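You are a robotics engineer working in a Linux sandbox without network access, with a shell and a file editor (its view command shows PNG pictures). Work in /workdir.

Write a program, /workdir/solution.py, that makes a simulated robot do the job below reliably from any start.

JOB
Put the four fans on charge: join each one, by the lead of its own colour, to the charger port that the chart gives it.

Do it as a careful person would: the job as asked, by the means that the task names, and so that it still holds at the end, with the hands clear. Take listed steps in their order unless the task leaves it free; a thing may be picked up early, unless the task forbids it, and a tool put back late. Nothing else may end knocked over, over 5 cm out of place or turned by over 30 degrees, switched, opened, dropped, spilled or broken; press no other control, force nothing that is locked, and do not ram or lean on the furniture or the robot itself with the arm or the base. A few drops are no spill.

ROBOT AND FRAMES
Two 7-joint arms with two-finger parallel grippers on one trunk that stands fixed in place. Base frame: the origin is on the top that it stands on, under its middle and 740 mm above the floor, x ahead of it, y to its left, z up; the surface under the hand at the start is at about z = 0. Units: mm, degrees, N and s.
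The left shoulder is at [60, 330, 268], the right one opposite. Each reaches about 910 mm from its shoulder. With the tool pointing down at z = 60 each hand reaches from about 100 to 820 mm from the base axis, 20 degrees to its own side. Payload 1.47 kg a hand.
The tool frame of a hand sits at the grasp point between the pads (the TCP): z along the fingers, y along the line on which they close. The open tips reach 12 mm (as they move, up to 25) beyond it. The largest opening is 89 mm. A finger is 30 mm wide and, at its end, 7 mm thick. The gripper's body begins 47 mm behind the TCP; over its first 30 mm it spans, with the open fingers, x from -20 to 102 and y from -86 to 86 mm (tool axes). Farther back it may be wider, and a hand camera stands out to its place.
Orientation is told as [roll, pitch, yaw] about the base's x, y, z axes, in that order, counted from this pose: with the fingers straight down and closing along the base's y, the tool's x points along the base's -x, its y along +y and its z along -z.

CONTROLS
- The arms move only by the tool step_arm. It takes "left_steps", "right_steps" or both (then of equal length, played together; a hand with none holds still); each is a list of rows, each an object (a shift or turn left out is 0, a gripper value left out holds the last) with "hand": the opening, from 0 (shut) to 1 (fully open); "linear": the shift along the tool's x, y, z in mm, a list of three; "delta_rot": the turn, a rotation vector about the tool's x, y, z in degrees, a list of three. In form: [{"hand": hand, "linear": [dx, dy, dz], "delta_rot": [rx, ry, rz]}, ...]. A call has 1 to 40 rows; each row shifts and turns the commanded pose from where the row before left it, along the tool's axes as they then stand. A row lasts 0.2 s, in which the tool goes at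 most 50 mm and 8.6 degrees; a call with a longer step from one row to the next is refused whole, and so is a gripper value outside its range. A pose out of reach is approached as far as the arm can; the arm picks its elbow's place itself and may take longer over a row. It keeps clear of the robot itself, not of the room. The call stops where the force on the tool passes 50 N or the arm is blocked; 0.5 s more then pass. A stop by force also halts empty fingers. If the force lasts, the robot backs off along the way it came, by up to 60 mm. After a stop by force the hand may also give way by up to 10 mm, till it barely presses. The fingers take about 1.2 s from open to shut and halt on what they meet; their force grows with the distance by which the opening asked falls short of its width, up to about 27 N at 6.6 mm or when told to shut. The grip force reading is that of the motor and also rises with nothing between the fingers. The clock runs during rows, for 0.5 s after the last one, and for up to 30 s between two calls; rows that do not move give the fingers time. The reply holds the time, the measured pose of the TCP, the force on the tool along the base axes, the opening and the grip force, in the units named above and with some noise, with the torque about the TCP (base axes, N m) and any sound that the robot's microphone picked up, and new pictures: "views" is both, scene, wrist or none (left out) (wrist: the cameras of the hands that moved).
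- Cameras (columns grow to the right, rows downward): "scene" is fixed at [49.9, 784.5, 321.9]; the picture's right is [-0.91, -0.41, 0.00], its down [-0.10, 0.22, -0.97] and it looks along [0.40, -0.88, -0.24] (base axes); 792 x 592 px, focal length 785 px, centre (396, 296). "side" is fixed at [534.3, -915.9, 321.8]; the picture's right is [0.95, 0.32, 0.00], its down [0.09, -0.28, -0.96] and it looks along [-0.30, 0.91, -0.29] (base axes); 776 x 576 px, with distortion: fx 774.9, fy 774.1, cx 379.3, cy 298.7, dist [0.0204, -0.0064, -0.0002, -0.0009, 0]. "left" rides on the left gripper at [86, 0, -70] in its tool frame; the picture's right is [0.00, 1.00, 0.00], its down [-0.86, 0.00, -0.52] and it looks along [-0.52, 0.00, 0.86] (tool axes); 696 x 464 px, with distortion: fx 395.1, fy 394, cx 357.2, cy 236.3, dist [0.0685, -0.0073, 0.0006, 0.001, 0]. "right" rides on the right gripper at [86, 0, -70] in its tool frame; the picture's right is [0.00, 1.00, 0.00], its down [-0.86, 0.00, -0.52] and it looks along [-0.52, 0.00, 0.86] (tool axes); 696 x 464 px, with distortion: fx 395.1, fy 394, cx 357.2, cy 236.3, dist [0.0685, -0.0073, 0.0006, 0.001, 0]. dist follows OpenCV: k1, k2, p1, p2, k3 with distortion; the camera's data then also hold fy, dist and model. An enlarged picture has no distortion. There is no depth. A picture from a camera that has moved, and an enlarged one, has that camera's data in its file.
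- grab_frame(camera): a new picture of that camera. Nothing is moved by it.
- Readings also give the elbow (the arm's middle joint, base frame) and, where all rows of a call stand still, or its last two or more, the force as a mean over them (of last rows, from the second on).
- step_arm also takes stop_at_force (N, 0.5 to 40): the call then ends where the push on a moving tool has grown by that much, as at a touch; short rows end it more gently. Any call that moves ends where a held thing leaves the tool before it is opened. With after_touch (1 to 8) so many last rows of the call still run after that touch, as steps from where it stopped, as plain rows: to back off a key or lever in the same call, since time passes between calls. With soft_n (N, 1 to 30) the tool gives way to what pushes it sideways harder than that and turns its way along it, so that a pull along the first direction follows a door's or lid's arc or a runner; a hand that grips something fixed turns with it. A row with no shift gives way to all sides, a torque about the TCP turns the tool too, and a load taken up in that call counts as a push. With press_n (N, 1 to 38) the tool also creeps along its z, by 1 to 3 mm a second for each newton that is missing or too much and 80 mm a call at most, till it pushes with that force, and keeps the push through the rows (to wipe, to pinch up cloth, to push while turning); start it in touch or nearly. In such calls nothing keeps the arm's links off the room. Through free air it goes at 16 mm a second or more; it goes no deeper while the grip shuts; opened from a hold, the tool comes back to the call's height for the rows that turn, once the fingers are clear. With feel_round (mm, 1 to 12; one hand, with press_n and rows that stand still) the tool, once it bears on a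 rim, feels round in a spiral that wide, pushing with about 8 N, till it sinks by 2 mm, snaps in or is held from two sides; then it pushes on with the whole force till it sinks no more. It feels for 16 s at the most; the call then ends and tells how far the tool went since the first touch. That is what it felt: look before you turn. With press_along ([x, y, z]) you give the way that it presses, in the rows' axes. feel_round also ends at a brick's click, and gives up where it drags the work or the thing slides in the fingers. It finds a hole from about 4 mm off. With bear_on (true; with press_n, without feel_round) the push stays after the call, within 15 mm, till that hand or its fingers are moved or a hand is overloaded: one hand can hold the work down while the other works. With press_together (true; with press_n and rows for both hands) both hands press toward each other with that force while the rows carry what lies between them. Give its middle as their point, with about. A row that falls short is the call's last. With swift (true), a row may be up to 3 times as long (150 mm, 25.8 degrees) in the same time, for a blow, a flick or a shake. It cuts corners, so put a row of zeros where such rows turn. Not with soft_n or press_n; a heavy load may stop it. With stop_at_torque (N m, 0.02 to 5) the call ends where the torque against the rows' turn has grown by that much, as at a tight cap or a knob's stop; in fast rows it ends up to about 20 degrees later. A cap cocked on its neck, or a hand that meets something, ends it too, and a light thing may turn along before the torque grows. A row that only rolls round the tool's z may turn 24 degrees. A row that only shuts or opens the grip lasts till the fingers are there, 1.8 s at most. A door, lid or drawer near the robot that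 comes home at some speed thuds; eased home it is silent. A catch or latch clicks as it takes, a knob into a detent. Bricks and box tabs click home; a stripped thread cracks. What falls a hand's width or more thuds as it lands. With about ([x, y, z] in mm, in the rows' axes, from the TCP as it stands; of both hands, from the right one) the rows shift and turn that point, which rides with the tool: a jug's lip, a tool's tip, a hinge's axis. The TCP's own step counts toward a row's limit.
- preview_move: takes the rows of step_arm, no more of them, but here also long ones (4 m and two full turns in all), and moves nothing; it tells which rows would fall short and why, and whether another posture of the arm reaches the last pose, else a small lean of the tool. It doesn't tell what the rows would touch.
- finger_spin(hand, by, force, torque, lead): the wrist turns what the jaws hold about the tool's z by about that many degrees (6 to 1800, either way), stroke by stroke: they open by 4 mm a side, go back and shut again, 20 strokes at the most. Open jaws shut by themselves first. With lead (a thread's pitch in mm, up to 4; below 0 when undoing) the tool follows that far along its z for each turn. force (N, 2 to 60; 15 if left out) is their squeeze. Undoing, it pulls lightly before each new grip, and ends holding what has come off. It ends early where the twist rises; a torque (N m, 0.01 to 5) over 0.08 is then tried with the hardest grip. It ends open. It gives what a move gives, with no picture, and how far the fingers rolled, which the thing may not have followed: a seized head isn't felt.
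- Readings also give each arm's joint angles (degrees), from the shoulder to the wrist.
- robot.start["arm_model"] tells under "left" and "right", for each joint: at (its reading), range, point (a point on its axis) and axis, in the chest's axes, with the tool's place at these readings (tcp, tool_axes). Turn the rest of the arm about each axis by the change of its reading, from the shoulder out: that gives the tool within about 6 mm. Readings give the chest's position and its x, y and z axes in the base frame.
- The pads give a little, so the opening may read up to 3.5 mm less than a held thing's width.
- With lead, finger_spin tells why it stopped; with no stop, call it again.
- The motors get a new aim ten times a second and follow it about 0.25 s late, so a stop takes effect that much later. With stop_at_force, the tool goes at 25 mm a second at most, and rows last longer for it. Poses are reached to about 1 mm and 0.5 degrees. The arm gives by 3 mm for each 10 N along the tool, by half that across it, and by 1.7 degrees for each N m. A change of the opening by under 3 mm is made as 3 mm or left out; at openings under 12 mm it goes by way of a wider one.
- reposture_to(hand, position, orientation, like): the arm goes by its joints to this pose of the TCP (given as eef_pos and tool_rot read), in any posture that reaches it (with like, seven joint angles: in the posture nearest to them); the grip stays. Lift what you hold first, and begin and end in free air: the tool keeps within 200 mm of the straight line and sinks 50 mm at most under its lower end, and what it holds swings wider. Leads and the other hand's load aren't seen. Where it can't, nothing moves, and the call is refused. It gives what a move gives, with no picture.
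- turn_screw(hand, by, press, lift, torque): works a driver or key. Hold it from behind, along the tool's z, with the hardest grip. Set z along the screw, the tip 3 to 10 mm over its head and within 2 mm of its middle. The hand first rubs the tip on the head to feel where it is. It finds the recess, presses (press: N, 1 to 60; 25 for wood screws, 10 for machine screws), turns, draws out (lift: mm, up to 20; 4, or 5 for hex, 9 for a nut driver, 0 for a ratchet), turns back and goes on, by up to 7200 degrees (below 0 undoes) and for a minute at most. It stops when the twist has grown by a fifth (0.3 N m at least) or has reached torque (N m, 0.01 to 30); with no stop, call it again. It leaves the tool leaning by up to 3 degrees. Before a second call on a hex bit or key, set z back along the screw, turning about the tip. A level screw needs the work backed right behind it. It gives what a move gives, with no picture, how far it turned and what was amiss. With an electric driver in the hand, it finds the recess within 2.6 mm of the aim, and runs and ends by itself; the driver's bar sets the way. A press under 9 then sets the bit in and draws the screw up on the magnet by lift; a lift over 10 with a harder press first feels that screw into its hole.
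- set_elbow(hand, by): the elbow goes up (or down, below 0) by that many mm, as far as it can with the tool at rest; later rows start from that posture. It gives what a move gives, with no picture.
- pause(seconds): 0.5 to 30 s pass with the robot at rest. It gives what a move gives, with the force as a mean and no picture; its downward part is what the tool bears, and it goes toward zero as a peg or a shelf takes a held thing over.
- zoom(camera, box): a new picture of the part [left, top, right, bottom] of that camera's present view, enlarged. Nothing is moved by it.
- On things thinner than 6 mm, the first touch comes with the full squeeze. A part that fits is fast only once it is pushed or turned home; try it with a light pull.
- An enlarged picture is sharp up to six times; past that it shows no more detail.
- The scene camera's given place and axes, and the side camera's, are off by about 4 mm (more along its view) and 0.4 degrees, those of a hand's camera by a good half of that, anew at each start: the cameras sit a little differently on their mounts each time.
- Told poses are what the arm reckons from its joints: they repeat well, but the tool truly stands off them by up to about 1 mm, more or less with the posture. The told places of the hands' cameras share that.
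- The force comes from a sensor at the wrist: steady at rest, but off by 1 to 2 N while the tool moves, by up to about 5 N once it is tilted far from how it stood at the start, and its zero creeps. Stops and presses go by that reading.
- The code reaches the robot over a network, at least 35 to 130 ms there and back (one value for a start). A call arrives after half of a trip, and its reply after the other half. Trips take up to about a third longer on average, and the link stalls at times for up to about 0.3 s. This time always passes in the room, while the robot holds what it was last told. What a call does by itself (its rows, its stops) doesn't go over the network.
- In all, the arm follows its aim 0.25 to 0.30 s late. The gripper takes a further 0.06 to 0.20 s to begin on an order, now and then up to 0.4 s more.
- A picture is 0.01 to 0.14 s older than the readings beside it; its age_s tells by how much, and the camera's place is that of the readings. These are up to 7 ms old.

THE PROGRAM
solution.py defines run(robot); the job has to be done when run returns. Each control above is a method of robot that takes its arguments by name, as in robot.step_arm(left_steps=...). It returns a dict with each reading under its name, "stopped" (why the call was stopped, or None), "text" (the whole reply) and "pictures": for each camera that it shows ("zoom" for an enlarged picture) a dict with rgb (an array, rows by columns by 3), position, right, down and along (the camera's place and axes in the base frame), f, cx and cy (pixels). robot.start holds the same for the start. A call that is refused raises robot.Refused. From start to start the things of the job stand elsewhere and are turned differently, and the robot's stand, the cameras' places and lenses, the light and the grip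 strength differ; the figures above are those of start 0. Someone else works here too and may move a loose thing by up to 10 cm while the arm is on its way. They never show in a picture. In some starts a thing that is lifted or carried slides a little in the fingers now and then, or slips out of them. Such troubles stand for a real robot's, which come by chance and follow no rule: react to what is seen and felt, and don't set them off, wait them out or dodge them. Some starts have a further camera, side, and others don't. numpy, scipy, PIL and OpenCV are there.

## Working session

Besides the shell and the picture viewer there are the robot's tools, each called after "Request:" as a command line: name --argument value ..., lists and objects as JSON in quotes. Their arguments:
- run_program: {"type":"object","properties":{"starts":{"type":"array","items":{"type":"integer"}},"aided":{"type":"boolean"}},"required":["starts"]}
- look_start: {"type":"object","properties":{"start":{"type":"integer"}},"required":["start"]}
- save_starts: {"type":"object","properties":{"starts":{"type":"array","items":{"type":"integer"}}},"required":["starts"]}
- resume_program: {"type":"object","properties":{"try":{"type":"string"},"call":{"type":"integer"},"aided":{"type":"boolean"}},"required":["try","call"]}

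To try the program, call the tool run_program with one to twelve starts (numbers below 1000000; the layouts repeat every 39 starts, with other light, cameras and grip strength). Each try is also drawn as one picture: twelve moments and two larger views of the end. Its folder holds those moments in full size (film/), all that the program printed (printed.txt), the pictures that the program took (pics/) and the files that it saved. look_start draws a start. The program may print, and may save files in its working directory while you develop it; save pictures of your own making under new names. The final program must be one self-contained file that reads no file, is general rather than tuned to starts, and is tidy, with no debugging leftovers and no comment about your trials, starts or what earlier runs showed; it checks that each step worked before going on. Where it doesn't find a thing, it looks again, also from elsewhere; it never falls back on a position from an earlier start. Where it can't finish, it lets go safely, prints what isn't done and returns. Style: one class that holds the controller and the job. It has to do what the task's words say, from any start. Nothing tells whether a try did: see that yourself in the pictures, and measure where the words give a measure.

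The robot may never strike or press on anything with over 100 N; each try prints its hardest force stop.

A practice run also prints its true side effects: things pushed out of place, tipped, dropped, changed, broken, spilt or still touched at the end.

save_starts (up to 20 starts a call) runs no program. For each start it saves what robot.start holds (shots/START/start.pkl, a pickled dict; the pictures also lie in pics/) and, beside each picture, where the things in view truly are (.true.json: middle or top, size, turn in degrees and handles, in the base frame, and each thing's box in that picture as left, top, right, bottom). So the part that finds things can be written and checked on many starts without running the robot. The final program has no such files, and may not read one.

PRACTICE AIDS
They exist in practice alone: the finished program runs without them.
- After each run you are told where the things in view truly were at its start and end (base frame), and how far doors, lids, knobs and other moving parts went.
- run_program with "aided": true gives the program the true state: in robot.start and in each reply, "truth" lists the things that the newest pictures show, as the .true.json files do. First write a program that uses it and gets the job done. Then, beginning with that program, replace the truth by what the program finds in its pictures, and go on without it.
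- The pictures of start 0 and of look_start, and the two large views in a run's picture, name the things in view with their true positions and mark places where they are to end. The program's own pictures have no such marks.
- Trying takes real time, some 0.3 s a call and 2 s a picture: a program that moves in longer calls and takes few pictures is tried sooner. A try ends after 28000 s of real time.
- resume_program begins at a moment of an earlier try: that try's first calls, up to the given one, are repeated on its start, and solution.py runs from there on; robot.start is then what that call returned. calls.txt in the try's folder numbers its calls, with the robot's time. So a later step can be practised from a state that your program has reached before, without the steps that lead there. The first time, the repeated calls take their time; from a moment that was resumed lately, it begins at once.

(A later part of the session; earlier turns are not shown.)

```bash
cd /workdir && cat src/c_move.py
```

```text
# ---------------------------------------------------------------------------------------------
# Grips and obstacles

def grip_at(tilt, height, behind):
    """The tool's pose in the frame of a lying thing of this height, pinched with this slant.

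    The fingers' lower corner stays just off the bench, so far behind the thing's front face.
    """
    sin, cos = np.sin(tilt), np.cos(tilt)
    axes = frame([sin, 0, cos], [cos, 0, -sin])
    corner = np.array([-behind, 0, 1.0 - height / 2])
    return Record(place=corner + axes @ [FINGER_HALF_WIDTH, 0, -FINGER_TIP], axes=axes, tilt=tilt)


def seating_grips(plug):
    """Grips that leave the front of the plug free for its socket; the best first."""
    return [grip_at(tilt, plug.height, min(2 * FINGER_HALF_WIDTH * np.sin(tilt) + FRONT_LEFT_FREE, REARMOST_GRIP))
            for tilt in SEATING_TILTS]


def carrying_grips(thing):
    """Grips from either end of a thing that only has to be laid elsewhere; the best first."""
    grips = [grip_at(tilt, thing.height, BODY_LENGTH / 2 + FINGER_HALF_WIDTH * np.sin(tilt) ** 4)
             for tilt in CARRYING_TILTS]
    return [either for grip in grips for either in (grip, compose(ABOUT_FACE, grip))]


def neck_of(plug):
    """The piece of a lying plug's lead just behind its boot, as a thing to pinch."""
    along = BODY_LENGTH + BOOT_LENGTH + 6
    return changed(shifted(plug, [BODY_LENGTH / 2 - along, 0, 0]), across=CORD_THICKNESS, along=along, plug=plug)


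def seated_tools(socket, held):
    """The two poses of the tool in which the held plug is home in the socket."""
    face = socket.axes[:, 0 if held.flat else 1]
    return [compose(Record(place=socket.place, axes=frame(-UP, way * face)), inverted(held)) for way in (1, -1)]


def moved(pose, shift):
    return changed(pose, place=pose.place + shift)


def raised(pose, height):
    return moved(pose, UP * height)


def shifted(pose, along_its_axes):
    return moved(pose, pose.axes @ along_its_axes)


def other_hand(hand):
    return HANDS[hand == "left"]


def hand_near(point):
    return HANDS[int(point[1] < 0)]


def other_end(key):
    colour, kind = key
    return colour, "small" if kind == "large" else "large"


def joined(postures):
    """Several pairs of postures and their costs as one."""
    return [np.concatenate(part) for part in zip(*postures)]


def furniture_solids(fans, ports, chart):
    """The fans on their tray, the charger, and the chart with all that lies behind it."""
    def standing(thing, x, half, top, rounding=0.0):
        middle = (thing.place + thing.axes[:, 0] * x) * [1, 1, 0]
        return prism(middle, [*half, top], thing.axes, rounding)

    solids = []
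    for fan in fans:
        solids += [standing(fan, 9, (107, 62), 10), standing(fan, -33, (53, HANDLE_HALF_WIDTH), FAN_TOP),
                   standing(fan, -40, (12, 32), 30)]
        solids += [standing(fan, 58.5, (0, 0), top, radius) for radius, top in ((46, 42), (36, 48), (28, 52))]
    charger = changed(ports[0], place=np.mean([port.place for port in ports], 0))
    solids += [standing(charger, -PORT_OFFSET, CHARGER_HALF, CHARGER_TOP), standing(charger, -PORT_OFFSET, (12, 143), 6)]
    axes = chart_axes(chart.heading)
    solids += [prism(chart.foot + axes @ [0, -CHART_LENGTH / 2, 150], [CHART_HALF_WIDTH, CHART_LENGTH / 2, 150], axes),
               standing(Record(place=chart.foot, axes=upright(chart.heading)), 330, (100, 2000), 2000)]
    return solids


# ---------------------------------------------------------------------------------------------
# The controller and the job

class Setback(Exception):
    """A step did not work."""


class Awkward(Setback):
    """A thing can't be taken where it lies."""


import time, sys  # DEBUG
def log(*things):  # DEBUG
    np.set_printoptions(precision=2, suppress=True, linewidth=200)  # DEBUG
    with open("log.txt", "a") as file:  # DEBUG
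        print(*[round(float(t), 2) if isinstance(t, (float, np.floating)) else t for t in things], file=file)  # DEBUG
class FanCharging:
    """The robot's controls, the planning of its moves, and the job.

    A key is a plug's colour and kind; it also names the socket that the plug belongs in.
    """

    def __init__(self, robot):
        self.robot = robot
        self.state = robot.start
        self.calls = 0  # DEBUG
        self.truth = {}  # DEBUG
        chest, chest_axes = np.array(self.state["chest position"]), np.array(self.state["chest axes"])
        self.chain = {h: arm_chain(self.state["arm_model"][h], chest, chest_axes) for h in HANDS}
        self.lens = {h: self.in_tool(h, as_view(self.state["pictures"][h])) for h in HANDS}
        self.gains = {h: np.ones(3, np.float32) for h in HANDS}
        self.solids = robot_solids(self.chain.values())
        self.solids += [prism(picture["position"], [40, 40, 40])
                        for name, picture in self.state["pictures"].items() if name not in HANDS]
        self.columns = {h: prism(chain.points[0] * [1, 1, 0], [0, 0, chain.points[0][2]], rounding=COLUMN_KEEP_OUT)
                        for h, chain in self.chain.items()}
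        self.furniture = [prism([550, 0, 0], [400, 450, 210]), prism([730, 0, 0], [250, 450, 290]),
                          prism([830, 0, 0], [200, 2000, 2000])]
        self.random = np.random.default_rng(0)
        self.fans, self.ports, self.chart, self.sockets = {}, None, None, {}
        self.seated, self.jammed = set(), set()
        self.known_seats = {}
        self.last_seen = {}
        self.mishaps, self.balked = [], []
        self.out_of_reach = {h: [] for h in HANDS}
        self.depth_error = dict.fromkeys(HANDS, 0.0)
        self.leads = np.empty((0, 3))
        self.held = None
        self.popped = False

    # -----------------------------------------------------------------------------------------
    # Readings and controls

    def act(self, control, **arguments):
        """Works a control, and notices if a plug is pulled out or lost meanwhile."""
        self.state = getattr(self.robot, control)(**arguments)
        self.calls += 1  # DEBUG
        if self.state["time"] > 2600: raise KeyboardInterrupt  # DEBUG
        heard = [line for line in self.state["text"].split("\n") if "heard" in line]  # DEBUG
        if heard or self.state["stopped"]: log("      #", self.calls, control, heard, str(self.state["stopped"])[:150])  # DEBUG
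        self.popped |= self.heard("pop")
        held = self.held
        if held and ("left the tool" in str(self.state["stopped"]) or self.opening(held.hand) < held.across - PAD_GIVE):
            log("   LOST", self.pose(held.hand).place, self.opening(held.hand))  # DEBUG
            self.held, self.last_seen[held.key] = None, self.pose(held.hand).place
            self.set_opening(held.hand, held.across + 12)
            self.lift(held.hand, 30)
            raise Setback("it slipped out of the fingers")

    def heard(self, sound):
        return any("heard" in line and sound in line for line in self.state["text"].splitlines())

    def pose(self, hand):
        angles = Rotation.from_euler("xyz", self.state[f"{hand}_tool_rot"], degrees=True)
        return Record(place=np.array(self.state[f"{hand}_eef_pos"]), axes=angles.as_matrix() @ FINGERS_DOWN)

    def joints(self, hand):
        return np.radians(self.state[f"{hand}_joint angles"])

    def force(self, hand):
        return np.array(self.state[f"{hand}_force"])

    def opening(self, hand):
        return self.state[f"{hand}_grip_width"]

    def in_tool(self, hand, pose):
        return compose(inverted(self.pose(hand)), pose)

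    def distance(self, hand, pose):
        return np.linalg.norm(self.pose(hand).place - pose.place)

    def set_opening(self, hand, width):
        self.act("step_arm", **{f"{hand}_steps": [{"hand": float(np.clip(width / FULL_OPENING, 0, 1))}]})

    def trace(self, hand, poses, **options):
        """Moves the tool through the poses, a row for each; tells whether it was stopped or fell short."""
        rows = [{"linear": ((after.place - before.place) @ before.axes).tolist(),
                 "delta_rot": np.degrees(turn_between(before.axes, after.axes)).tolist()}
                for before, after in zip([self.pose(hand)] + poses, poses)]
        for first in range(0, len(rows), 40):
            self.act("step_arm", **{f"{hand}_steps": rows[first:first + 40]}, **options)
            if self.state["stopped"]:
                return True
        fell_short = self.distance(hand, poses[-1]) > 6
        if fell_short:
            log("   short", poses[-1].place, self.pose(hand).place - poses[-1].place, self.state["text"][:300].replace("\n", " "))  # DEBUG
            self.note_out_of_reach(hand, poses[-1].place)
        return fell_short

    def note_out_of_reach(self, hand, place):
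        self.out_of_reach[hand].append(place)
        self.known_seats.clear()

    def glide(self, hand, goal, step=30.0, still=0, **options):
        """Moves the tool along a straight line, then rests some rows; tells whether it was stopped."""
        now = self.pose(hand)
        twist = turn_between(now.axes, goal.axes)
        count = int(max(self.distance(hand, goal) / step, np.linalg.norm(twist) / 0.12)) + 1
        poses = [Record(place=now.place + share * (goal.place - now.place), axes=now.axes @ turn(share * twist))
                 for share in np.arange(1, count + 1) / count]
        return self.trace(hand, poses + [goal] * still, **options)

    def settle(self, hand, goal):
        """Moves the tool to the pose, and corrects what it is off sideways; tells whether it met something."""
        for _ in range(3):
            if self.glide(hand, goal, step=8, still=2, stop_at_force=10):
                return True
            if np.linalg.norm((self.pose(hand).place - goal.place)[:2]) < 0.35:
                break
        return False

    def lift(self, hand, height, step=30.0):
        self.glide(hand, raised(self.pose(hand), height), step)

    def rest(self):
        self.act("pause", seconds=0.5)

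    def taken(self, hand, picture):
        """A picture of the resting hand's camera as a view, with its true colours and the camera's true place."""
        view, camera = as_view(picture), compose(self.pose(hand), self.lens[hand])
        self.calls += 1  # DEBUG
        log("      pic", self.calls, hand, "cam", camera.place.round(3).tolist(), camera.axes.round(6).tolist())  # DEBUG
        rgb = np.minimum(view.rgb * self.gains[hand], self.gains[hand].min())
        return changed(view, rgb=rgb, place=camera.place, axes=camera.axes)

    def picture(self, hand):
        self.rest()
        return self.taken(hand, self.robot.grab_frame(camera=hand)["pictures"][hand])

    def close_up(self, hand, point, radius):
        """An enlarged picture of what lies within the radius of the point."""
        self.rest()
        camera = compose(self.pose(hand), self.lens[hand])
        size = np.array(camera.rgb.shape[1::-1])
        half = size * np.clip(radius / pixel_size(camera, point) / size[1], 1 / 12, 1 / 2)
        middle = np.clip(project(camera, point), half, size - half)
        box = np.round(np.concatenate([middle - half, middle + half])).astype(int).tolist()
        reply = self.robot.zoom(camera=hand, box=box); self.truth = {t["name"]: t for t in (reply.get("truth") or [])}  # DEBUG
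        return self.taken(hand, reply["pictures"]["zoom"])  # DEBUG
        return self.taken(hand, self.robot.zoom(camera=hand, box=box)["pictures"]["zoom"])

    # -----------------------------------------------------------------------------------------
    # Planning and making free moves

    def obstacles(self):
        """Everything that stands on the bench, with the plugs that are already in their sockets."""
        standing = [prism(self.sockets[key].place + UP * 22, [5, 9, 22], self.sockets[key].axes)
                    for key in self.seated]
        return self.solids + self.furniture + standing

    def anchor(self, key):
        """Where the other end of the plug's lead is plugged in, or None."""
        return self.sockets[other_end(key)].place if other_end(key) in self.seated else None

    def hand_room(self, place, axes, opening):
        """How far a hand in each of these poses stays from the obstacles."""
        spheres = hand_spheres(opening)
        middles = place[..., None, :] + spheres[:, :3] @ axes.swapaxes(-1, -2)
        return (distance_to([*self.obstacles(), *self.columns.values()], middles) - spheres[:, 3]).min(-1)

    def covering(self, hand, joints, opening):
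        """The middles and radii of the spheres that cover the hand, then the arm, in these postures."""
        tcp, tool, points, _ = forward(self.chain[hand], joints)
        spheres = hand_spheres(opening)
        links, link_radii = arm_spheres(points)
        middles = np.concatenate([tcp[..., None, :] + spheres[:, :3] @ tool.swapaxes(-1, -2), links], -2)
        return middles, np.concatenate([spheres[:, 3], link_radii])

    def clearance(self, hand, joints, opening, alone=False):
        """How far the arm stays from everything else in each posture; alone: the other arm aside."""
        middles, radii = self.covering(hand, joints, opening)
        points = forward(self.chain[hand], joints)[2]
        of_hand = np.arange(len(radii)) < len(hand_spheres(opening))
        gaps = [distance_to(self.obstacles(), middles) - radii, middles[..., 2] - radii]
        gaps += [distance_to([column], middles[..., of_hand, :]) - radii[of_hand] - OTHER_ARM_MARGIN * (owner != hand)
                 for owner, column in self.columns.items()]
        for share in (0.35, 0.7):
            upper_arm = points[..., 1, None, :] * (1 - share) + points[..., 2, None, :] * share
            gaps.append(np.linalg.norm(middles[..., of_hand, :] - upper_arm, axis=-1) - radii[of_hand] - 50)
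        if not alone:
            other = other_hand(hand)
            theirs, their_radii = self.covering(other, self.joints(other), self.opening(other))
            big, their_big = radii > 12, their_radii > 12
            apart = np.linalg.norm(middles[..., big, None, :] - theirs[their_big], axis=-1)
            gaps.append((apart - radii[big, None] - their_radii[their_big] - 20).min(-1))
        return np.concatenate(gaps, -1).min(-1)

    def postures(self, hand, pose, opening, drop=0.0, alone=False):
        """Postures that hold the pose, and the same pose lower by drop; with how awkward each is."""
        chain, position, tool = self.chain[hand], pose.place, pose.axes
        if self.hand_room(position - UP * drop, tool, opening) < 0:
            return NO_POSTURES
        seeds = self.random.uniform(np.radians([-40, -80, -110, 70, -80, 30, -180]),
                                    np.radians([150, 70, 50, 160, 80, 130, 180]), (48, 7))
        joints, arrived = inverse(chain, np.vstack([seeds, self.joints(hand)]), position, tool)
        joints = joints[arrived]
        joints[:, 6] = (joints[:, 6] + np.pi) % (2 * np.pi) - np.pi
        cost, lower = np.zeros(len(joints)), joints
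        failures = sum(np.linalg.norm((position - place)[:2]) < 50 for place in self.out_of_reach[hand])
        for depth in sorted({0.0, drop / 2, drop}):
            if not len(joints):
                break
            lower, arrived = inverse(chain, lower, position - UP * depth, tool)
            gap, margin = self.clearance(hand, lower, opening, alone), joint_margin(chain, lower)
            cost = np.maximum(cost, 8 * np.maximum(0.3 - margin, 0) + 8 * np.maximum(lower[:, 3] - 2.75, 0)
                              + 4 * np.maximum(0.6 - lower[:, 5], 0))
            fit = arrived & (gap > 0) & (margin > 0.07) & (lower[:, 3] < 2.97) & (lower[:, 5] > 0.15)
            joints, lower, cost = joints[fit], lower[fit], cost[fit]
        return joints, cost + failures + 0.25 * np.linalg.norm(joints[:, :6] - EASY_POSTURE, axis=1)

    def in_straight_reach(self, hand, goals):
        """For each pose, whether the hand gets there along a straight line without hitting anything."""
        chain, now, opening = self.chain[hand], self.pose(hand), self.opening(hand)
        shifts = np.array([goal.place - now.place for goal in goals])
        twists = np.array([turn_between(now.axes, goal.axes) for goal in goals])
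        joints, fit = np.tile(self.joints(hand), (len(goals), 1)), np.ones(len(goals), bool)
        least = min(0.0, self.clearance(hand, joints[0], opening) - 0.5)
        for share in np.linspace(0, 1, 13)[1:]:
            joints, arrived = inverse(chain, joints, now.place + share * shifts, now.axes @ turn(share * twists), 8)
            fit &= (arrived & (self.clearance(hand, joints, opening) > least)
                    & (joint_margin(chain, joints) > 0.03) & (joints[:, 3] < 2.97))
        return fit

    @staticmethod
    def effort(start, goal):
        """What a move between postures costs."""
        return 0.25 * np.linalg.norm(goal - start, axis=-1)

    def route(self, hand, start, goal, opening, alone=False):
        """Postures to pass through so that the TCP goes over an arch, or straight, and hits nothing.

        A held lead whose other end is plugged in is left slack on the way.
        """
        chain = self.chain[hand]
        anchor = self.anchor(self.held.key) if self.held and self.held.hand == hand else None
        ends = forward(chain, np.stack([start, goal]))[0]
        count = int(max(np.abs(goal - start).max() / 0.12, np.linalg.norm(ends[1] - ends[0]) / 20, 4)) + 1
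        share = np.linspace(0, 1, count)[:, None]
        least = min(0.0, self.clearance(hand, start, opening, alone) - 0.5)
        for lift in (60, 130, 0) if ends[:, 2].min() < 240 and count > 5 else (0, 60, 130):
            line = ends[0] + share * (ends[1] - ends[0]) + UP * lift * np.minimum(1, 4 * np.minimum(share, 1 - share))
            if anchor is not None:
                stretch = np.linalg.norm(line - anchor, axis=1)
                if stretch.max() > max(SLACK_REACH, stretch[0] + 10, stretch[-1] + 10):
                    continue
            path, arrived = inverse(chain, start + share * (goal - start), line)
            if not (arrived.all() and np.abs(np.diff(path, axis=0)).max() < 0.4 and path[1:, 3].max() < 3.0
                    and joint_margin(chain, path[1:]).min() > 0.01
                    and self.clearance(hand, path, opening, alone).min() > least):
                continue
            stops, at = [], 0
            while at < count - 1:
                for to in range(count - 1, at, -1):
                    cut = np.linspace(path[at], path[to], to - at + 1)
                    stray = forward(chain, cut)[0] - line[at:to + 1]
                    if (np.abs(stray).max() < 35 and stray[:, 2].min() > -10 - lift / 4
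                            and self.clearance(hand, cut, opening, alone).min() > least):
                        break
                stops.append(path[to])
                at = to
            return stops
        return None

    def follow(self, hand, stops):
        """Goes through the postures, by rows where the arm refuses; tells whether it came to the last."""
        for joints in stops:
            count = int(np.abs(joints - self.joints(hand)) @ [20, 20, 14, 14, 8, 8, 8]) + 3
            tcp, tool, _, _ = forward(self.chain[hand], np.linspace(self.joints(hand), joints, count))
            poses = [Record(place=place, axes=axes) for place, axes in zip(tcp[1:], tool[1:])]
            angles = Rotation.from_matrix(tool[-1] @ FINGERS_DOWN).as_euler("xyz", degrees=True)
            try:
                self.act("reposture_to", hand=hand, position=tcp[-1].tolist(), orientation=angles.tolist(),
                         like=np.degrees(joints).tolist())
            except self.robot.Refused:
                log("   refused", hand, tcp[-1].round(), np.degrees(joints).round(), str(sys.exc_info()[1])[:200])  # DEBUG
                self.trace(hand, poses)
            log("      at", self.calls, hand, self.state["time"], tcp[-1].round(), np.degrees(joints).round(), np.abs(np.degrees(self.joints(hand) - joints)).max().round(), self.force(hand))  # DEBUG
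            if self.state["stopped"] or self.distance(hand, poses[-1]) > 8:
                log("   astray", self.distance(hand, poses[-1]), self.state["text"][:300].replace("\n", " "))  # DEBUG
                self.note_out_of_reach(hand, forward(self.chain[hand], stops[-1])[0])
                return False
        return True

    def travel(self, hand, goals, costs):
        """Takes the hand to the best of these postures that it can get to, an empty one if need be by its home."""
        for by_home in (False, True):
            if by_home and not (len(goals) and self.held is None and self.go_home(hand)):
                break
            if self.go_straight(hand, goals, costs):
                return True
        return False

    def go_straight(self, hand, goals, costs):
        """Takes the hand to the best of these postures that has a route from where it is."""
        ranked = goals[np.argsort(costs + self.effort(self.joints(hand), goals))[:16]]
        routes = (self.route(hand, self.joints(hand), goal, self.opening(hand)) for goal in ranked)
        return any(self.follow(hand, stops) for stops in islice(filter(None, routes), 3))

    def go_home(self, hand):
        """Takes the hand out of the way, up at its own side and with the elbow outward."""
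        def elbow_inward(joints):
            points = forward(self.chain[hand], joints)[2]
            return np.maximum(SIDE[hand] * (points[..., 0, 1] - points[..., 3, 1]) + 30, 0)

        home = Record(place=np.array([300.0, SIDE[hand] * 500, 350]), axes=FINGERS_DOWN)
        if self.distance(hand, home) < 10 and elbow_inward(self.joints(hand)) < 25:
            return True
        for rise in (0, 60, 60):
            if rise:
                self.lift(hand, rise)
            turned = [changed(home, axes=upright(angle) @ home.axes) for angle in np.radians([0, 90, 180, 270])]
            goals, costs = joined(self.postures(hand, pose, FULL_OPENING) for pose in turned)
            if self.go_straight(hand, goals, costs + elbow_inward(goals) / 15):
                return True
        return False

    def look_at(self, hand, point, distance, headings=(0.0,), slant=0.0):
        """Brings the hand's camera to face the point from above; gives its picture, or None.

        A heading is the way from the camera towards the fingers; slant tips the view that way.
        """
        self.go_home(other_hand(hand))
        found = []
        for heading in headings:
            along = level(heading) * np.sin(slant) - UP * np.cos(slant)
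            camera = Record(place=point - distance * along, axes=frame(np.cross(UP, level(heading)), along))
            found.append(self.postures(hand, compose(camera, inverted(self.lens[hand])), FULL_OPENING + 20))
        if not self.travel(hand, *joined(found)):
            return None
        return self.picture(hand)
```

```bash
cd /workdir && sed -n 1,370p src/d_job.py
```

```text
    # -----------------------------------------------------------------------------------------
    # Getting to know the bench

    def calibrate(self, hand):
        """Finds the camera's colour cast and its true place on the hand."""
        images = [self.lens[hand].rgb]
        for x, y in ((330, 400), (250, 480), (330, 250)):
            view = self.look_at(hand, np.array([x, SIDE[hand] * y, 0.0]), 450)
            if view is None:
                continue
            images.append(view.rgb)
            lens = fitted_lens(changed(self.lens[hand], rgb=np.max(images, 0)))
            if lens is not None:
                self.lens[hand], self.gains[hand] = lens, white_balance(images)
                log("mount", hand, lens.place, np.degrees(turn_between(np.eye(3), lens.axes)), self.gains[hand])  # DEBUG
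                return
        raise Setback(f"the {hand} camera's place could not be checked")

    def survey(self, colours, charger):
        """Finds the fans of these colours and, if asked, the charger; so it knows each plug's socket."""
        colours = list(colours)
        spots = [(x, y * sign) for x, y in ((440, 90), (330, 90), (500, 220), (380, 280)) for sign in (1, -1)]
        for across, (x, y) in product((1, -1), spots):
            view = self.look_at(hand_near((x, across * y)), np.array([x, y, 0.0]), 500, slant=np.radians(20))
            if view is None:
                continue
            if charger and (ports := find_ports(view)):
                self.ports, charger = ports, False
            found = {colour: fan for colour in colours if (fan := find_fan(view, colour))}
            self.fans.update(found)
            colours = [colour for colour in colours if colour not in found]
            log("survey", x, y, self.ports and self.ports[0].place, {c: (f.place, np.degrees(heading_of(f.axes[:, 0])).round(1)) for c, f in found.items()})  # DEBUG
            if not colours and not charger:
                break
        else:
            raise Setback("the charger and the four fans were not all found")
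        self.chart = self.chart or self.find_chart()
        for colour, fan in self.fans.items():
            self.sockets[colour, "small"] = fan
            self.sockets[colour, "large"] = changed(self.ports[self.chart.ports[colour] - 1], colour=colour)
        self.furniture = furniture_solids(self.fans.values(), self.ports, self.chart)
        self.known_seats.clear()

    def find_chart(self):
        """Reads the chart that stands behind the fans."""
        middle = np.mean([fan.place for fan in self.fans.values()], 0) * [1, 1, 0]
        heading = heading_of(sum(fan.axes[:, 0] for fan in self.fans.values()))
        looks = ((135, 0, 58), (135, 90, 50), (135, -90, 50), (220, 0, 58), (135, 0, 40))
        for across, (back, aside, slant) in product((1, -1), looks):
            foot = middle + upright(heading) @ [back, aside, 0]
            view = self.look_at(hand_near(across * foot), foot - chart_axes(heading)[:, 1] * 190, 440, [heading], np.radians(slant))
            chart = view and read_chart(view, foot, heading)
            log("chart", chart)  # DEBUG
            if chart:
                return chart
        raise Setback("the chart could not be read")

    def look_over(self, hand, x, y):
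        """A picture of the bench around this point; close to the robot, the camera looks back at it."""
        heading, slant = (0, 8) if x > 150 else (180, 28)
        return self.look_at(hand, np.array([x, y, 0.0]), 400, np.radians(heading + np.array([0, 25, -25])), np.radians(slant))

    def in_plain_view(self, view, points):
        """Whether no obstacle stands between the camera and each of these points of the bench."""
        sights = at_height(view, points[..., None, :], np.arange(5.0, 80, 8)[:, None])
        return distance_to(self.obstacles(), sights).min(-1) > 1

    def loose_plugs(self, view, key, middle, half):
        """The plugs of the key's colour that lie in plain view on the bench."""
        kinds = [kind for colour, kind in (key, other_end(key)) if (colour, kind) not in self.seated]
        return [plug for plug in find_plugs(view, key[0], kinds, middle, half) if self.in_plain_view(view, body_middle(plug))]

    def search(self, key):
        """Looks over the bench from one place after another until it sees the plug; or None."""
        colour, kind = key
        side = np.sign(self.fans[colour].place[1] - np.mean([fan.place[1] for fan in self.fans.values()]))
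        spots = [(x, y * sign) for sign in (side, -side)
                 for x, y in ((330, 330), (190, 170), (190, 480), (60, 170), (60, 490), (520, 400), (330, 90))]
        if key in self.last_seen:
            x, y, _ = self.last_seen[key]
            spots[:0] = [(max(x + ahead, 190), y + aside) for ahead, aside in ((60, 0), (120, 90), (120, -90))]
        doubtful, traces = [], [self.sockets[key].place[None]]
        for x, y in spots:
            view = self.look_over(hand_near((x, y)), x, y)
            if view is None:
                continue
            plugs = self.loose_plugs(view, key, seen_middle(view, 0), (380, 400))
            for plug in plugs: log("   seen", plug.colour, plug.kind, plug.flat, plug.place, np.degrees(heading_of(plug.axes[:, 0])), plug.all)  # DEBUG
            others = [plug for plug in plugs if plug.kind != kind and plug.support > 0.75]
            if others:
                self.last_seen[other_end(key)] = others[0].place
            told_apart = others or other_end(key) in self.seated
            plug = max((plug for plug in plugs if plug.kind == kind and (plug.flat or told_apart)),
                       key=lambda plug: plug.support, default=None)
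            if plug and (plug.support > 0.75 or any(np.linalg.norm(plug.place - place) < 6 for place in doubtful)):
                self.last_seen[key] = plug.place
                self.leads = coloured_points(view, COLOURS)
                return plug
            doubtful += [plug.place] if plug else []
            points = coloured_points(view, [colour])
            traces.append(points[self.in_plain_view(view, points)])
        traces = np.vstack(traces)
        far = np.linalg.norm(traces - self.sockets[other_end(key)].place, axis=1)
        near = np.linalg.norm(traces - (doubtful or [self.last_seen.get(key, np.inf)])[-1], axis=1)
        self.last_seen[key] = traces[near.argmin() if near.min() < 60 else np.argsort(far)[int(0.98 * len(far))]]
        return None

    def pieces_of_lead(self, key):
        """Places where the plug's lead can be pinched, near the plug and away from other leads."""
        end = self.last_seen[key]
        hand, middle = hand_near(end), np.array([max(end[0] + 80, 200), end[1], 0.0])
        views = [self.look_over(hand, middle[0] + x, middle[1] + y) for x, y in ((0, 0), (80, 0), (30, -100 * SIDE[hand]))]
        views = [view for view in views if view]
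        points = lead_points(views, key[0], middle, self.fans[key[0]]) if len(views) > 1 else []
        if len(points) < 20:
            return []
        self.leads = coloured_points(views[0], COLOURS)
        pieces = [piece for piece in cord_pieces(points, end) if 20 < piece.along < 260]
        log("   pieces", len(points), end, [(body_middle(p).round(), round(p.along), round(np.degrees(heading_of(p.axes[:, 0])))) for p in pieces])  # DEBUG
        return sorted(pieces, key=lambda piece: abs(piece.along - 45) + 20 * max(14 - self.apart_from_leads(piece, body_middle(piece)), 0))

    def apart_from_leads(self, thing, points):
        """How far the points are from the leads and plugs that were last seen, this thing aside."""
        x, y, _ = ((self.leads - thing.place) @ thing.axes).T
        others = self.leads[(np.abs(x + 30) > 45) | (np.abs(y) > thing.across / 2 + 5)]
        return cKDTree(others[:, :2]).query(points[..., :2])[0]

    def went_wrong(self, thing):
        """Whether an earlier attempt at a thing in this place came to nothing."""
        return any(np.linalg.norm(body_middle(thing) - place) < 8 for place in self.mishaps)

    # -----------------------------------------------------------------------------------------
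    # Picking up and laying down

    def seat_postures(self, hand, plug, grip):
        """For both ways round, the postures from which the plug goes straight down into its socket."""
        key = plug.colour, plug.kind
        case = hand, key, plug.flat, grip.tilt, frozenset(self.seated)
        if case not in self.known_seats:
            tools = seated_tools(self.sockets[key], changed(plug, **vars(inverted(grip))))
            self.known_seats[case] = [
                self.postures(hand, raised(tool, SOCKET_HOVER), plug.across + 9, SOCKET_HOVER, alone=True)
                if self.hand_room(tool.place, tool.axes, plug.across) > 0 else NO_POSTURES for tool in tools]
        return self.known_seats[case]

    def pick_options(self, thing, for_socket):
        """Hands, grips and postures that pick the thing, if asked so that it can go in; the cheapest first."""
        options = []
        for hand in HANDS:
            for rank, grip in enumerate(seating_grips(thing) if for_socket else carrying_grips(thing)):
                seats, seat_costs = joined(self.seat_postures(hand, thing, grip)) if for_socket else NO_POSTURES
                if for_socket and not len(seats):
                    continue
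                picks, costs = self.postures(hand, raised(compose(thing, grip), PICK_HOVER),
                                             thing.across + 8, PICK_HOVER, alone=True)
                costs = costs + (0.25 if for_socket else 0.1) * rank + max(0, -SIDE[hand] * thing.place[1]) / 200
                onward = [None] * len(picks)
                if for_socket:
                    further = seat_costs + self.effort(picks[:, None], seats)
                    costs, onward = costs + further.min(1), seats[further.argmin(1)]
                options += [Record(cost=costs[i], hand=hand, grip=grip, pick=picks[i], seat=onward[i])
                            for i in np.argsort(costs)[:6]]
        return sorted(options, key=lambda option: option.cost)

    def pick_plans(self, thing, for_socket):
        """The options to pick the thing that have a route on to the socket, if one is needed."""
        for option in self.pick_options(thing, for_socket)[:40]:
            if not for_socket or self.route(option.hand, option.pick, option.seat, thing.across + 1, alone=True):
                log("   plan", option.hand, np.degrees(option.grip.tilt), option.cost, np.degrees(option.pick).round(), for_socket and np.degrees(option.seat).round())  # DEBUG
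                yield option

    def side_view(self, hand, point):
        """A close picture of the point between the fingers from a little aside, if there is room; or None."""
        now = self.pose(hand)
        for aside in (40, -40, 25, -25):
            goal, opening = shifted(now, [0, aside, 0]), 1.45 * abs(aside) + 16
            room = self.hand_room(np.array([now.place, goal.place]), now.axes, opening)
            if room.min() > 0 and self.in_straight_reach(hand, [goal])[0]:
                before = self.opening(hand)
                self.set_opening(hand, opening)
                self.glide(hand, goal, step=20)
                view = self.close_up(hand, point, 36)
                self.glide(hand, now, step=20)
                self.set_opening(hand, before)
                return view
        return None

    def look_again(self, hand, key, thing):
        """The thing as it lies now: a plug and its neck are looked at from close by, and from two sides."""
        if thing.along:
            return neck_of(self.look_again(hand, key, thing.plug)) if thing.plug else thing
        view = self.close_up(hand, body_middle(thing), 36)
        fits = [fit_lying(view, thing)] + self.loose_plugs(view, key, body_middle(thing), (50, 50))
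        seen = max((fit for fit in fits if fit.kind == thing.kind), key=lambda fit: fit.support)
        log("   lying", seen.flat, seen.support, seen.place)  # DEBUG
        if seen.support > 0.4 and (aside := self.side_view(hand, body_middle(seen))):
            seen = fit_askew([view, aside], seen)
            t = self.truth.get(f"{seen.kind} {seen.colour} plug")  # DEBUG
            log("   stereo", *seen.raw, t and (90 - t["tilt"], t["centre"][2]))  # DEBUG
        log("   close", seen.kind, seen.flat, seen.place, np.degrees(heading_of(seen.axes[:, 0])), np.degrees(seen.axes[2, 0]), seen.support)  # DEBUG
        if seen.support < 0.6:
            raise Awkward("it did not lie where it had been seen")
        self.last_seen[key] = seen.place
        return seen

    def hover_over(self, key, thing, for_socket):
        """Brings a hand over the thing; tells the plan that it follows, and the thing as it lies now."""
        for _ in range(4):
            for plan in islice(self.pick_plans(thing, for_socket), 6):
                self.go_home(other_hand(plan.hand))
                self.set_opening(plan.hand, thing.across + 18)
                if self.travel(plan.hand, plan.pick[None], np.zeros(1)):
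                    break
            else:
                raise Awkward("no hand can take it where it lies")
            planned, thing = thing, self.look_again(plan.hand, key, thing)
            if (thing.flat == planned.flat and np.linalg.norm(thing.place - planned.place) < 5
                    and thing.axes[:, 0] @ planned.axes[:, 0] > 0.995):
                return plan, thing
        raise Awkward("it did not lie still")

    def straddle(self, hand, grasp, opening, deeper):
        """Lowers the open fingers until they touch; tells how far they stay above the grasp."""
        self.set_opening(hand, opening)
        if not (self.settle(hand, raised(grasp, 18)) or self.glide(hand, raised(grasp, 5), step=4, stop_at_force=6)):
            self.glide(hand, raised(grasp, -deeper), step=1, stop_at_force=4)
        miss = self.pose(hand).place - grasp.place
        log("   touch", miss, self.force(hand))  # DEBUG
        return miss[2] if np.linalg.norm(miss[:2]) < 3 else np.inf

    def take(self, key, thing, for_socket=False):
        """Pinches a plug or a piece of its lead and lifts it; if asked, so that it can go into its socket."""
        plan, thing = self.hover_over(key, thing, for_socket)
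        hand, grasp = plan.hand, compose(thing, plan.grip)
        hover, posture = self.pose(hand), self.joints(hand)
        roughly_seen = thing.along and not thing.plug
        roomy = roughly_seen and self.hand_room(grasp.place, grasp.axes, 22) > 0 and self.apart_from_leads(thing, body_middle(thing)) > 12
        above = self.straddle(hand, grasp, 22 if roomy else thing.across + 8, 12 if roughly_seen else 5)
        reached = above < (5.0 if roughly_seen else 3.8)
        if reached:
            self.lift(hand, 0.5 if thing.along else 1.5)
            self.set_opening(hand, 0)
            log("   shut", self.pose(hand).place - grasp.place, self.force(hand), self.opening(hand))  # DEBUG
        if not (reached and thing.across - PAD_GIVE < self.opening(hand) < thing.across + 1.5):
            self.picture(hand)  # DEBUG
            if reached:
                self.set_opening(hand, max(thing.across, self.opening(hand)) + 8)
            self.glide(hand, hover, step=15)
            raise Awkward("the fingers did not close on it" if reached else "something lay in the fingers' way")
        place = self.in_tool(hand, thing).place * [1, 0, 1]
        self.held = changed(thing, key=key, hand=hand, place=place, axes=plan.grip.axes.T, grip=plan.grip,
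                            posture=posture, as_it_lay=thing)
        self.lift(hand, PICK_HOVER if for_socket else 22, step=20)

    def check_hold(self):
        """Measures anew how far along and to the side the plug sits in the fingers."""
        hand, guess = self.held.hand, self.held
        view = self.in_tool(hand, self.close_up(hand, body_middle(compose(self.pose(hand), guess)), 28))
        fit = fit_plug([view], guess, [5, 2, 0.05, 0.002, 0.002, 0.005], [6, 3, 1.5, 0.8, 0.6])
        t = self.truth.get(f"{guess.kind} {guess.colour} plug")  # DEBUG
        log("   tight", compose(inverted(guess), fit).place, fit.support, t and (compose(inverted(compose(self.pose(hand), fit)), Record(place=np.array(t["centre"]), axes=np.eye(3))).place, t["tilt"]))  # DEBUG
        if fit.support > 0.35:
            self.held = fit

    def free_spots(self):
        """Where to move the hand so that the plug comes to lie well, with the plug there; the best first.

        A plug that is drawn by its lead trails straight behind the hand. A lead that is plugged in
        stays slack, and is not drawn in under the fans' handles.
        """
        held, anchor, now = self.held, self.anchor(self.held.key), self.pose(self.held.hand)
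        fan = self.fans[held.key[0]]
        xs, ys = grid((210, 540), 30)
        middles = np.stack([xs + 340, ys, 0 * xs], -1).reshape(-1, 3)
        cluttered = np.maximum(35 - self.apart_from_leads(held.as_it_lay, middles), 0)
        spots = []
        for heading in np.radians(np.arange(0, 360, 20)):
            plug = lying_plug(*held.key, held.flat, np.zeros(3), heading)
            tools = [compose(plug, grip) for grip in seating_grips(plug)[::2]]
            room = np.minimum(np.max([self.hand_room(middles + tool.place + UP * 3, tool.axes, 30) for tool in tools], 0),
                              distance_to(self.obstacles(), middles + plug.place) - 20)
            if held.along:
                rest = changed(now, place=-level(heading) * (held.along - BODY_LENGTH / 2))
                trail = (self.last_seen[held.key] - middles) * [1, 1, 0]
                usable = trail @ level(heading) > np.maximum(0.95 * np.linalg.norm(trail, axis=1), 40)
            else:
                rest = compose(plug, inverted(held))
                usable = self.hand_room(middles + rest.place, rest.axes, held.across + 9) > 0
            places = (middles + rest.place) * [1, 1, 0] + UP * now.place[2]
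            usable &= places[:, 0] > 60
            natural = level(np.pi)
            if anchor is not None:
                reach = max(SLACK_REACH - held.along, np.linalg.norm(now.place - anchor))
                usable &= np.linalg.norm(places - anchor, axis=1) < reach
                usable &= (places - fan.place) @ fan.axes[:, 0] < max((now.place - fan.place) @ fan.axes[:, 0], -HANDLE_LENGTH) + 25
                natural = unit((middles - anchor) * [1, 1, 0])
            costs = (np.linalg.norm(places - now.place, axis=1) / 250 - 0.7 * natural @ level(heading)
                     + 0.3 * np.linalg.norm(turn_between(now.axes, rest.axes)) + np.maximum(40 - room, 0) / 25
                     + cluttered / 12 + self.random.uniform(0, 0.3, len(room)))
            spots += [(costs[i], changed(rest, place=places[i]), moved(plug, middles[i]))
                      for i in np.flatnonzero(usable & (room > 5))]
        return [spot[1:] for spot in sorted(spots, key=lambda spot: spot[0])[:400]]

    def hardship(self, plug):
        """What it costs at the worst to take a plug to its socket, if it turns a little as it is let go."""
        worst = 0.0
        for twist in (0.0, 0.3, -0.3):
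            options = self.pick_options(changed(plug, axes=upright(twist) @ plug.axes), True)
            if not options and not twist:
                return np.inf
            worst = max(worst, options[0].cost if options else 9.0)
        return worst

    def best_spot(self):
        """The hand's pose and the plug's at a spot in straight reach, from which it goes to its socket easily; or None."""
        spots, tried = self.free_spots(), []
        for tool, plug in spots and compress(spots, self.in_straight_reach(self.held.hand, [tool for tool, _ in spots])):
            if not any(np.linalg.norm(plug.place - other.place) < 65 and plug.axes[:, 0] @ other.axes[:, 0] > 0.9
                       for _, _, other in tried):
                tried.append((self.hardship(plug), tool, plug))
                if tried[-1][0] < EASY_COST or len(tried) == 14:
                    break
        log("   spots", np.array([t[0] for t in tried]))  # DEBUG
        return min(tried, key=lambda spot: spot[0])[1:] if tried else None

    def carry_into_the_open(self):
        """Takes what is held over an arch to one of the free spots, and lower there; tells whether that worked."""
        held, hand = self.held, self.held.hand
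        turns = np.radians([0, 90, 180, 270] if held.along else [0])
        poses = [changed(tool, axes=upright(angle) @ tool.axes) for tool, _ in self.free_spots()[::25] for angle in turns]
        if not (poses and self.travel(hand, *joined(self.postures(hand, pose, 30, 50) for pose in poses))):
            return False
        log("   carried", self.pose(hand).place)  # DEBUG
        self.glide(hand, raised(self.pose(hand), -50), step=5, stop_at_force=4)
        self.last_seen[held.key] = self.pose(hand).place
        return True

    def lay_down(self):
        """Moves what is held, low over the bench, to a free spot and lets it go there."""
        held, hand = self.held, self.held.hand
        spot = self.best_spot()
        if spot is None:
            self.lift(hand, 50)
            spot = self.best_spot() or self.carry_into_the_open() and self.best_spot()
        if spot:
            tool, plug = spot
            log("   lay", plug.place, np.degrees(heading_of(plug.axes[:, 0])), tool.place)  # DEBUG
            self.glide(hand, tool, step=5, stop_at_force=5)
            self.last_seen[held.key] = plug.place
            log("   laid", self.pose(hand).place - tool.place, self.force(hand))  # DEBUG
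        self.set_down()

    def set_down(self):
        """Lowers what is held until it touches, and lets it go."""
        held, hand = self.held, self.held.hand
        now = self.pose(hand)
        drops = np.arange(0.0, 400, 3)
        blocked = self.hand_room(now.place - np.outer(drops, UP), now.axes, held.across + 9) < 0
        self.glide(hand, raised(now, -min(drops[blocked].min(initial=400), now.place[2])), step=3, stop_at_force=4)
        self.lift(hand, 1.5)
        self.let_go(0, PICK_HOVER)

    def let_go(self, back, up):
        """Opens the fingers, draws them back along themselves and lifts the hand."""
        held, self.held = self.held, None
        self.set_opening(held.hand, held.across + 9)
        withdrawn = shifted(self.pose(held.hand), [0, 0, -back])
        self.glide(held.hand, withdrawn, step=15)
        self.glide(held.hand, raised(withdrawn, up), step=25)
```

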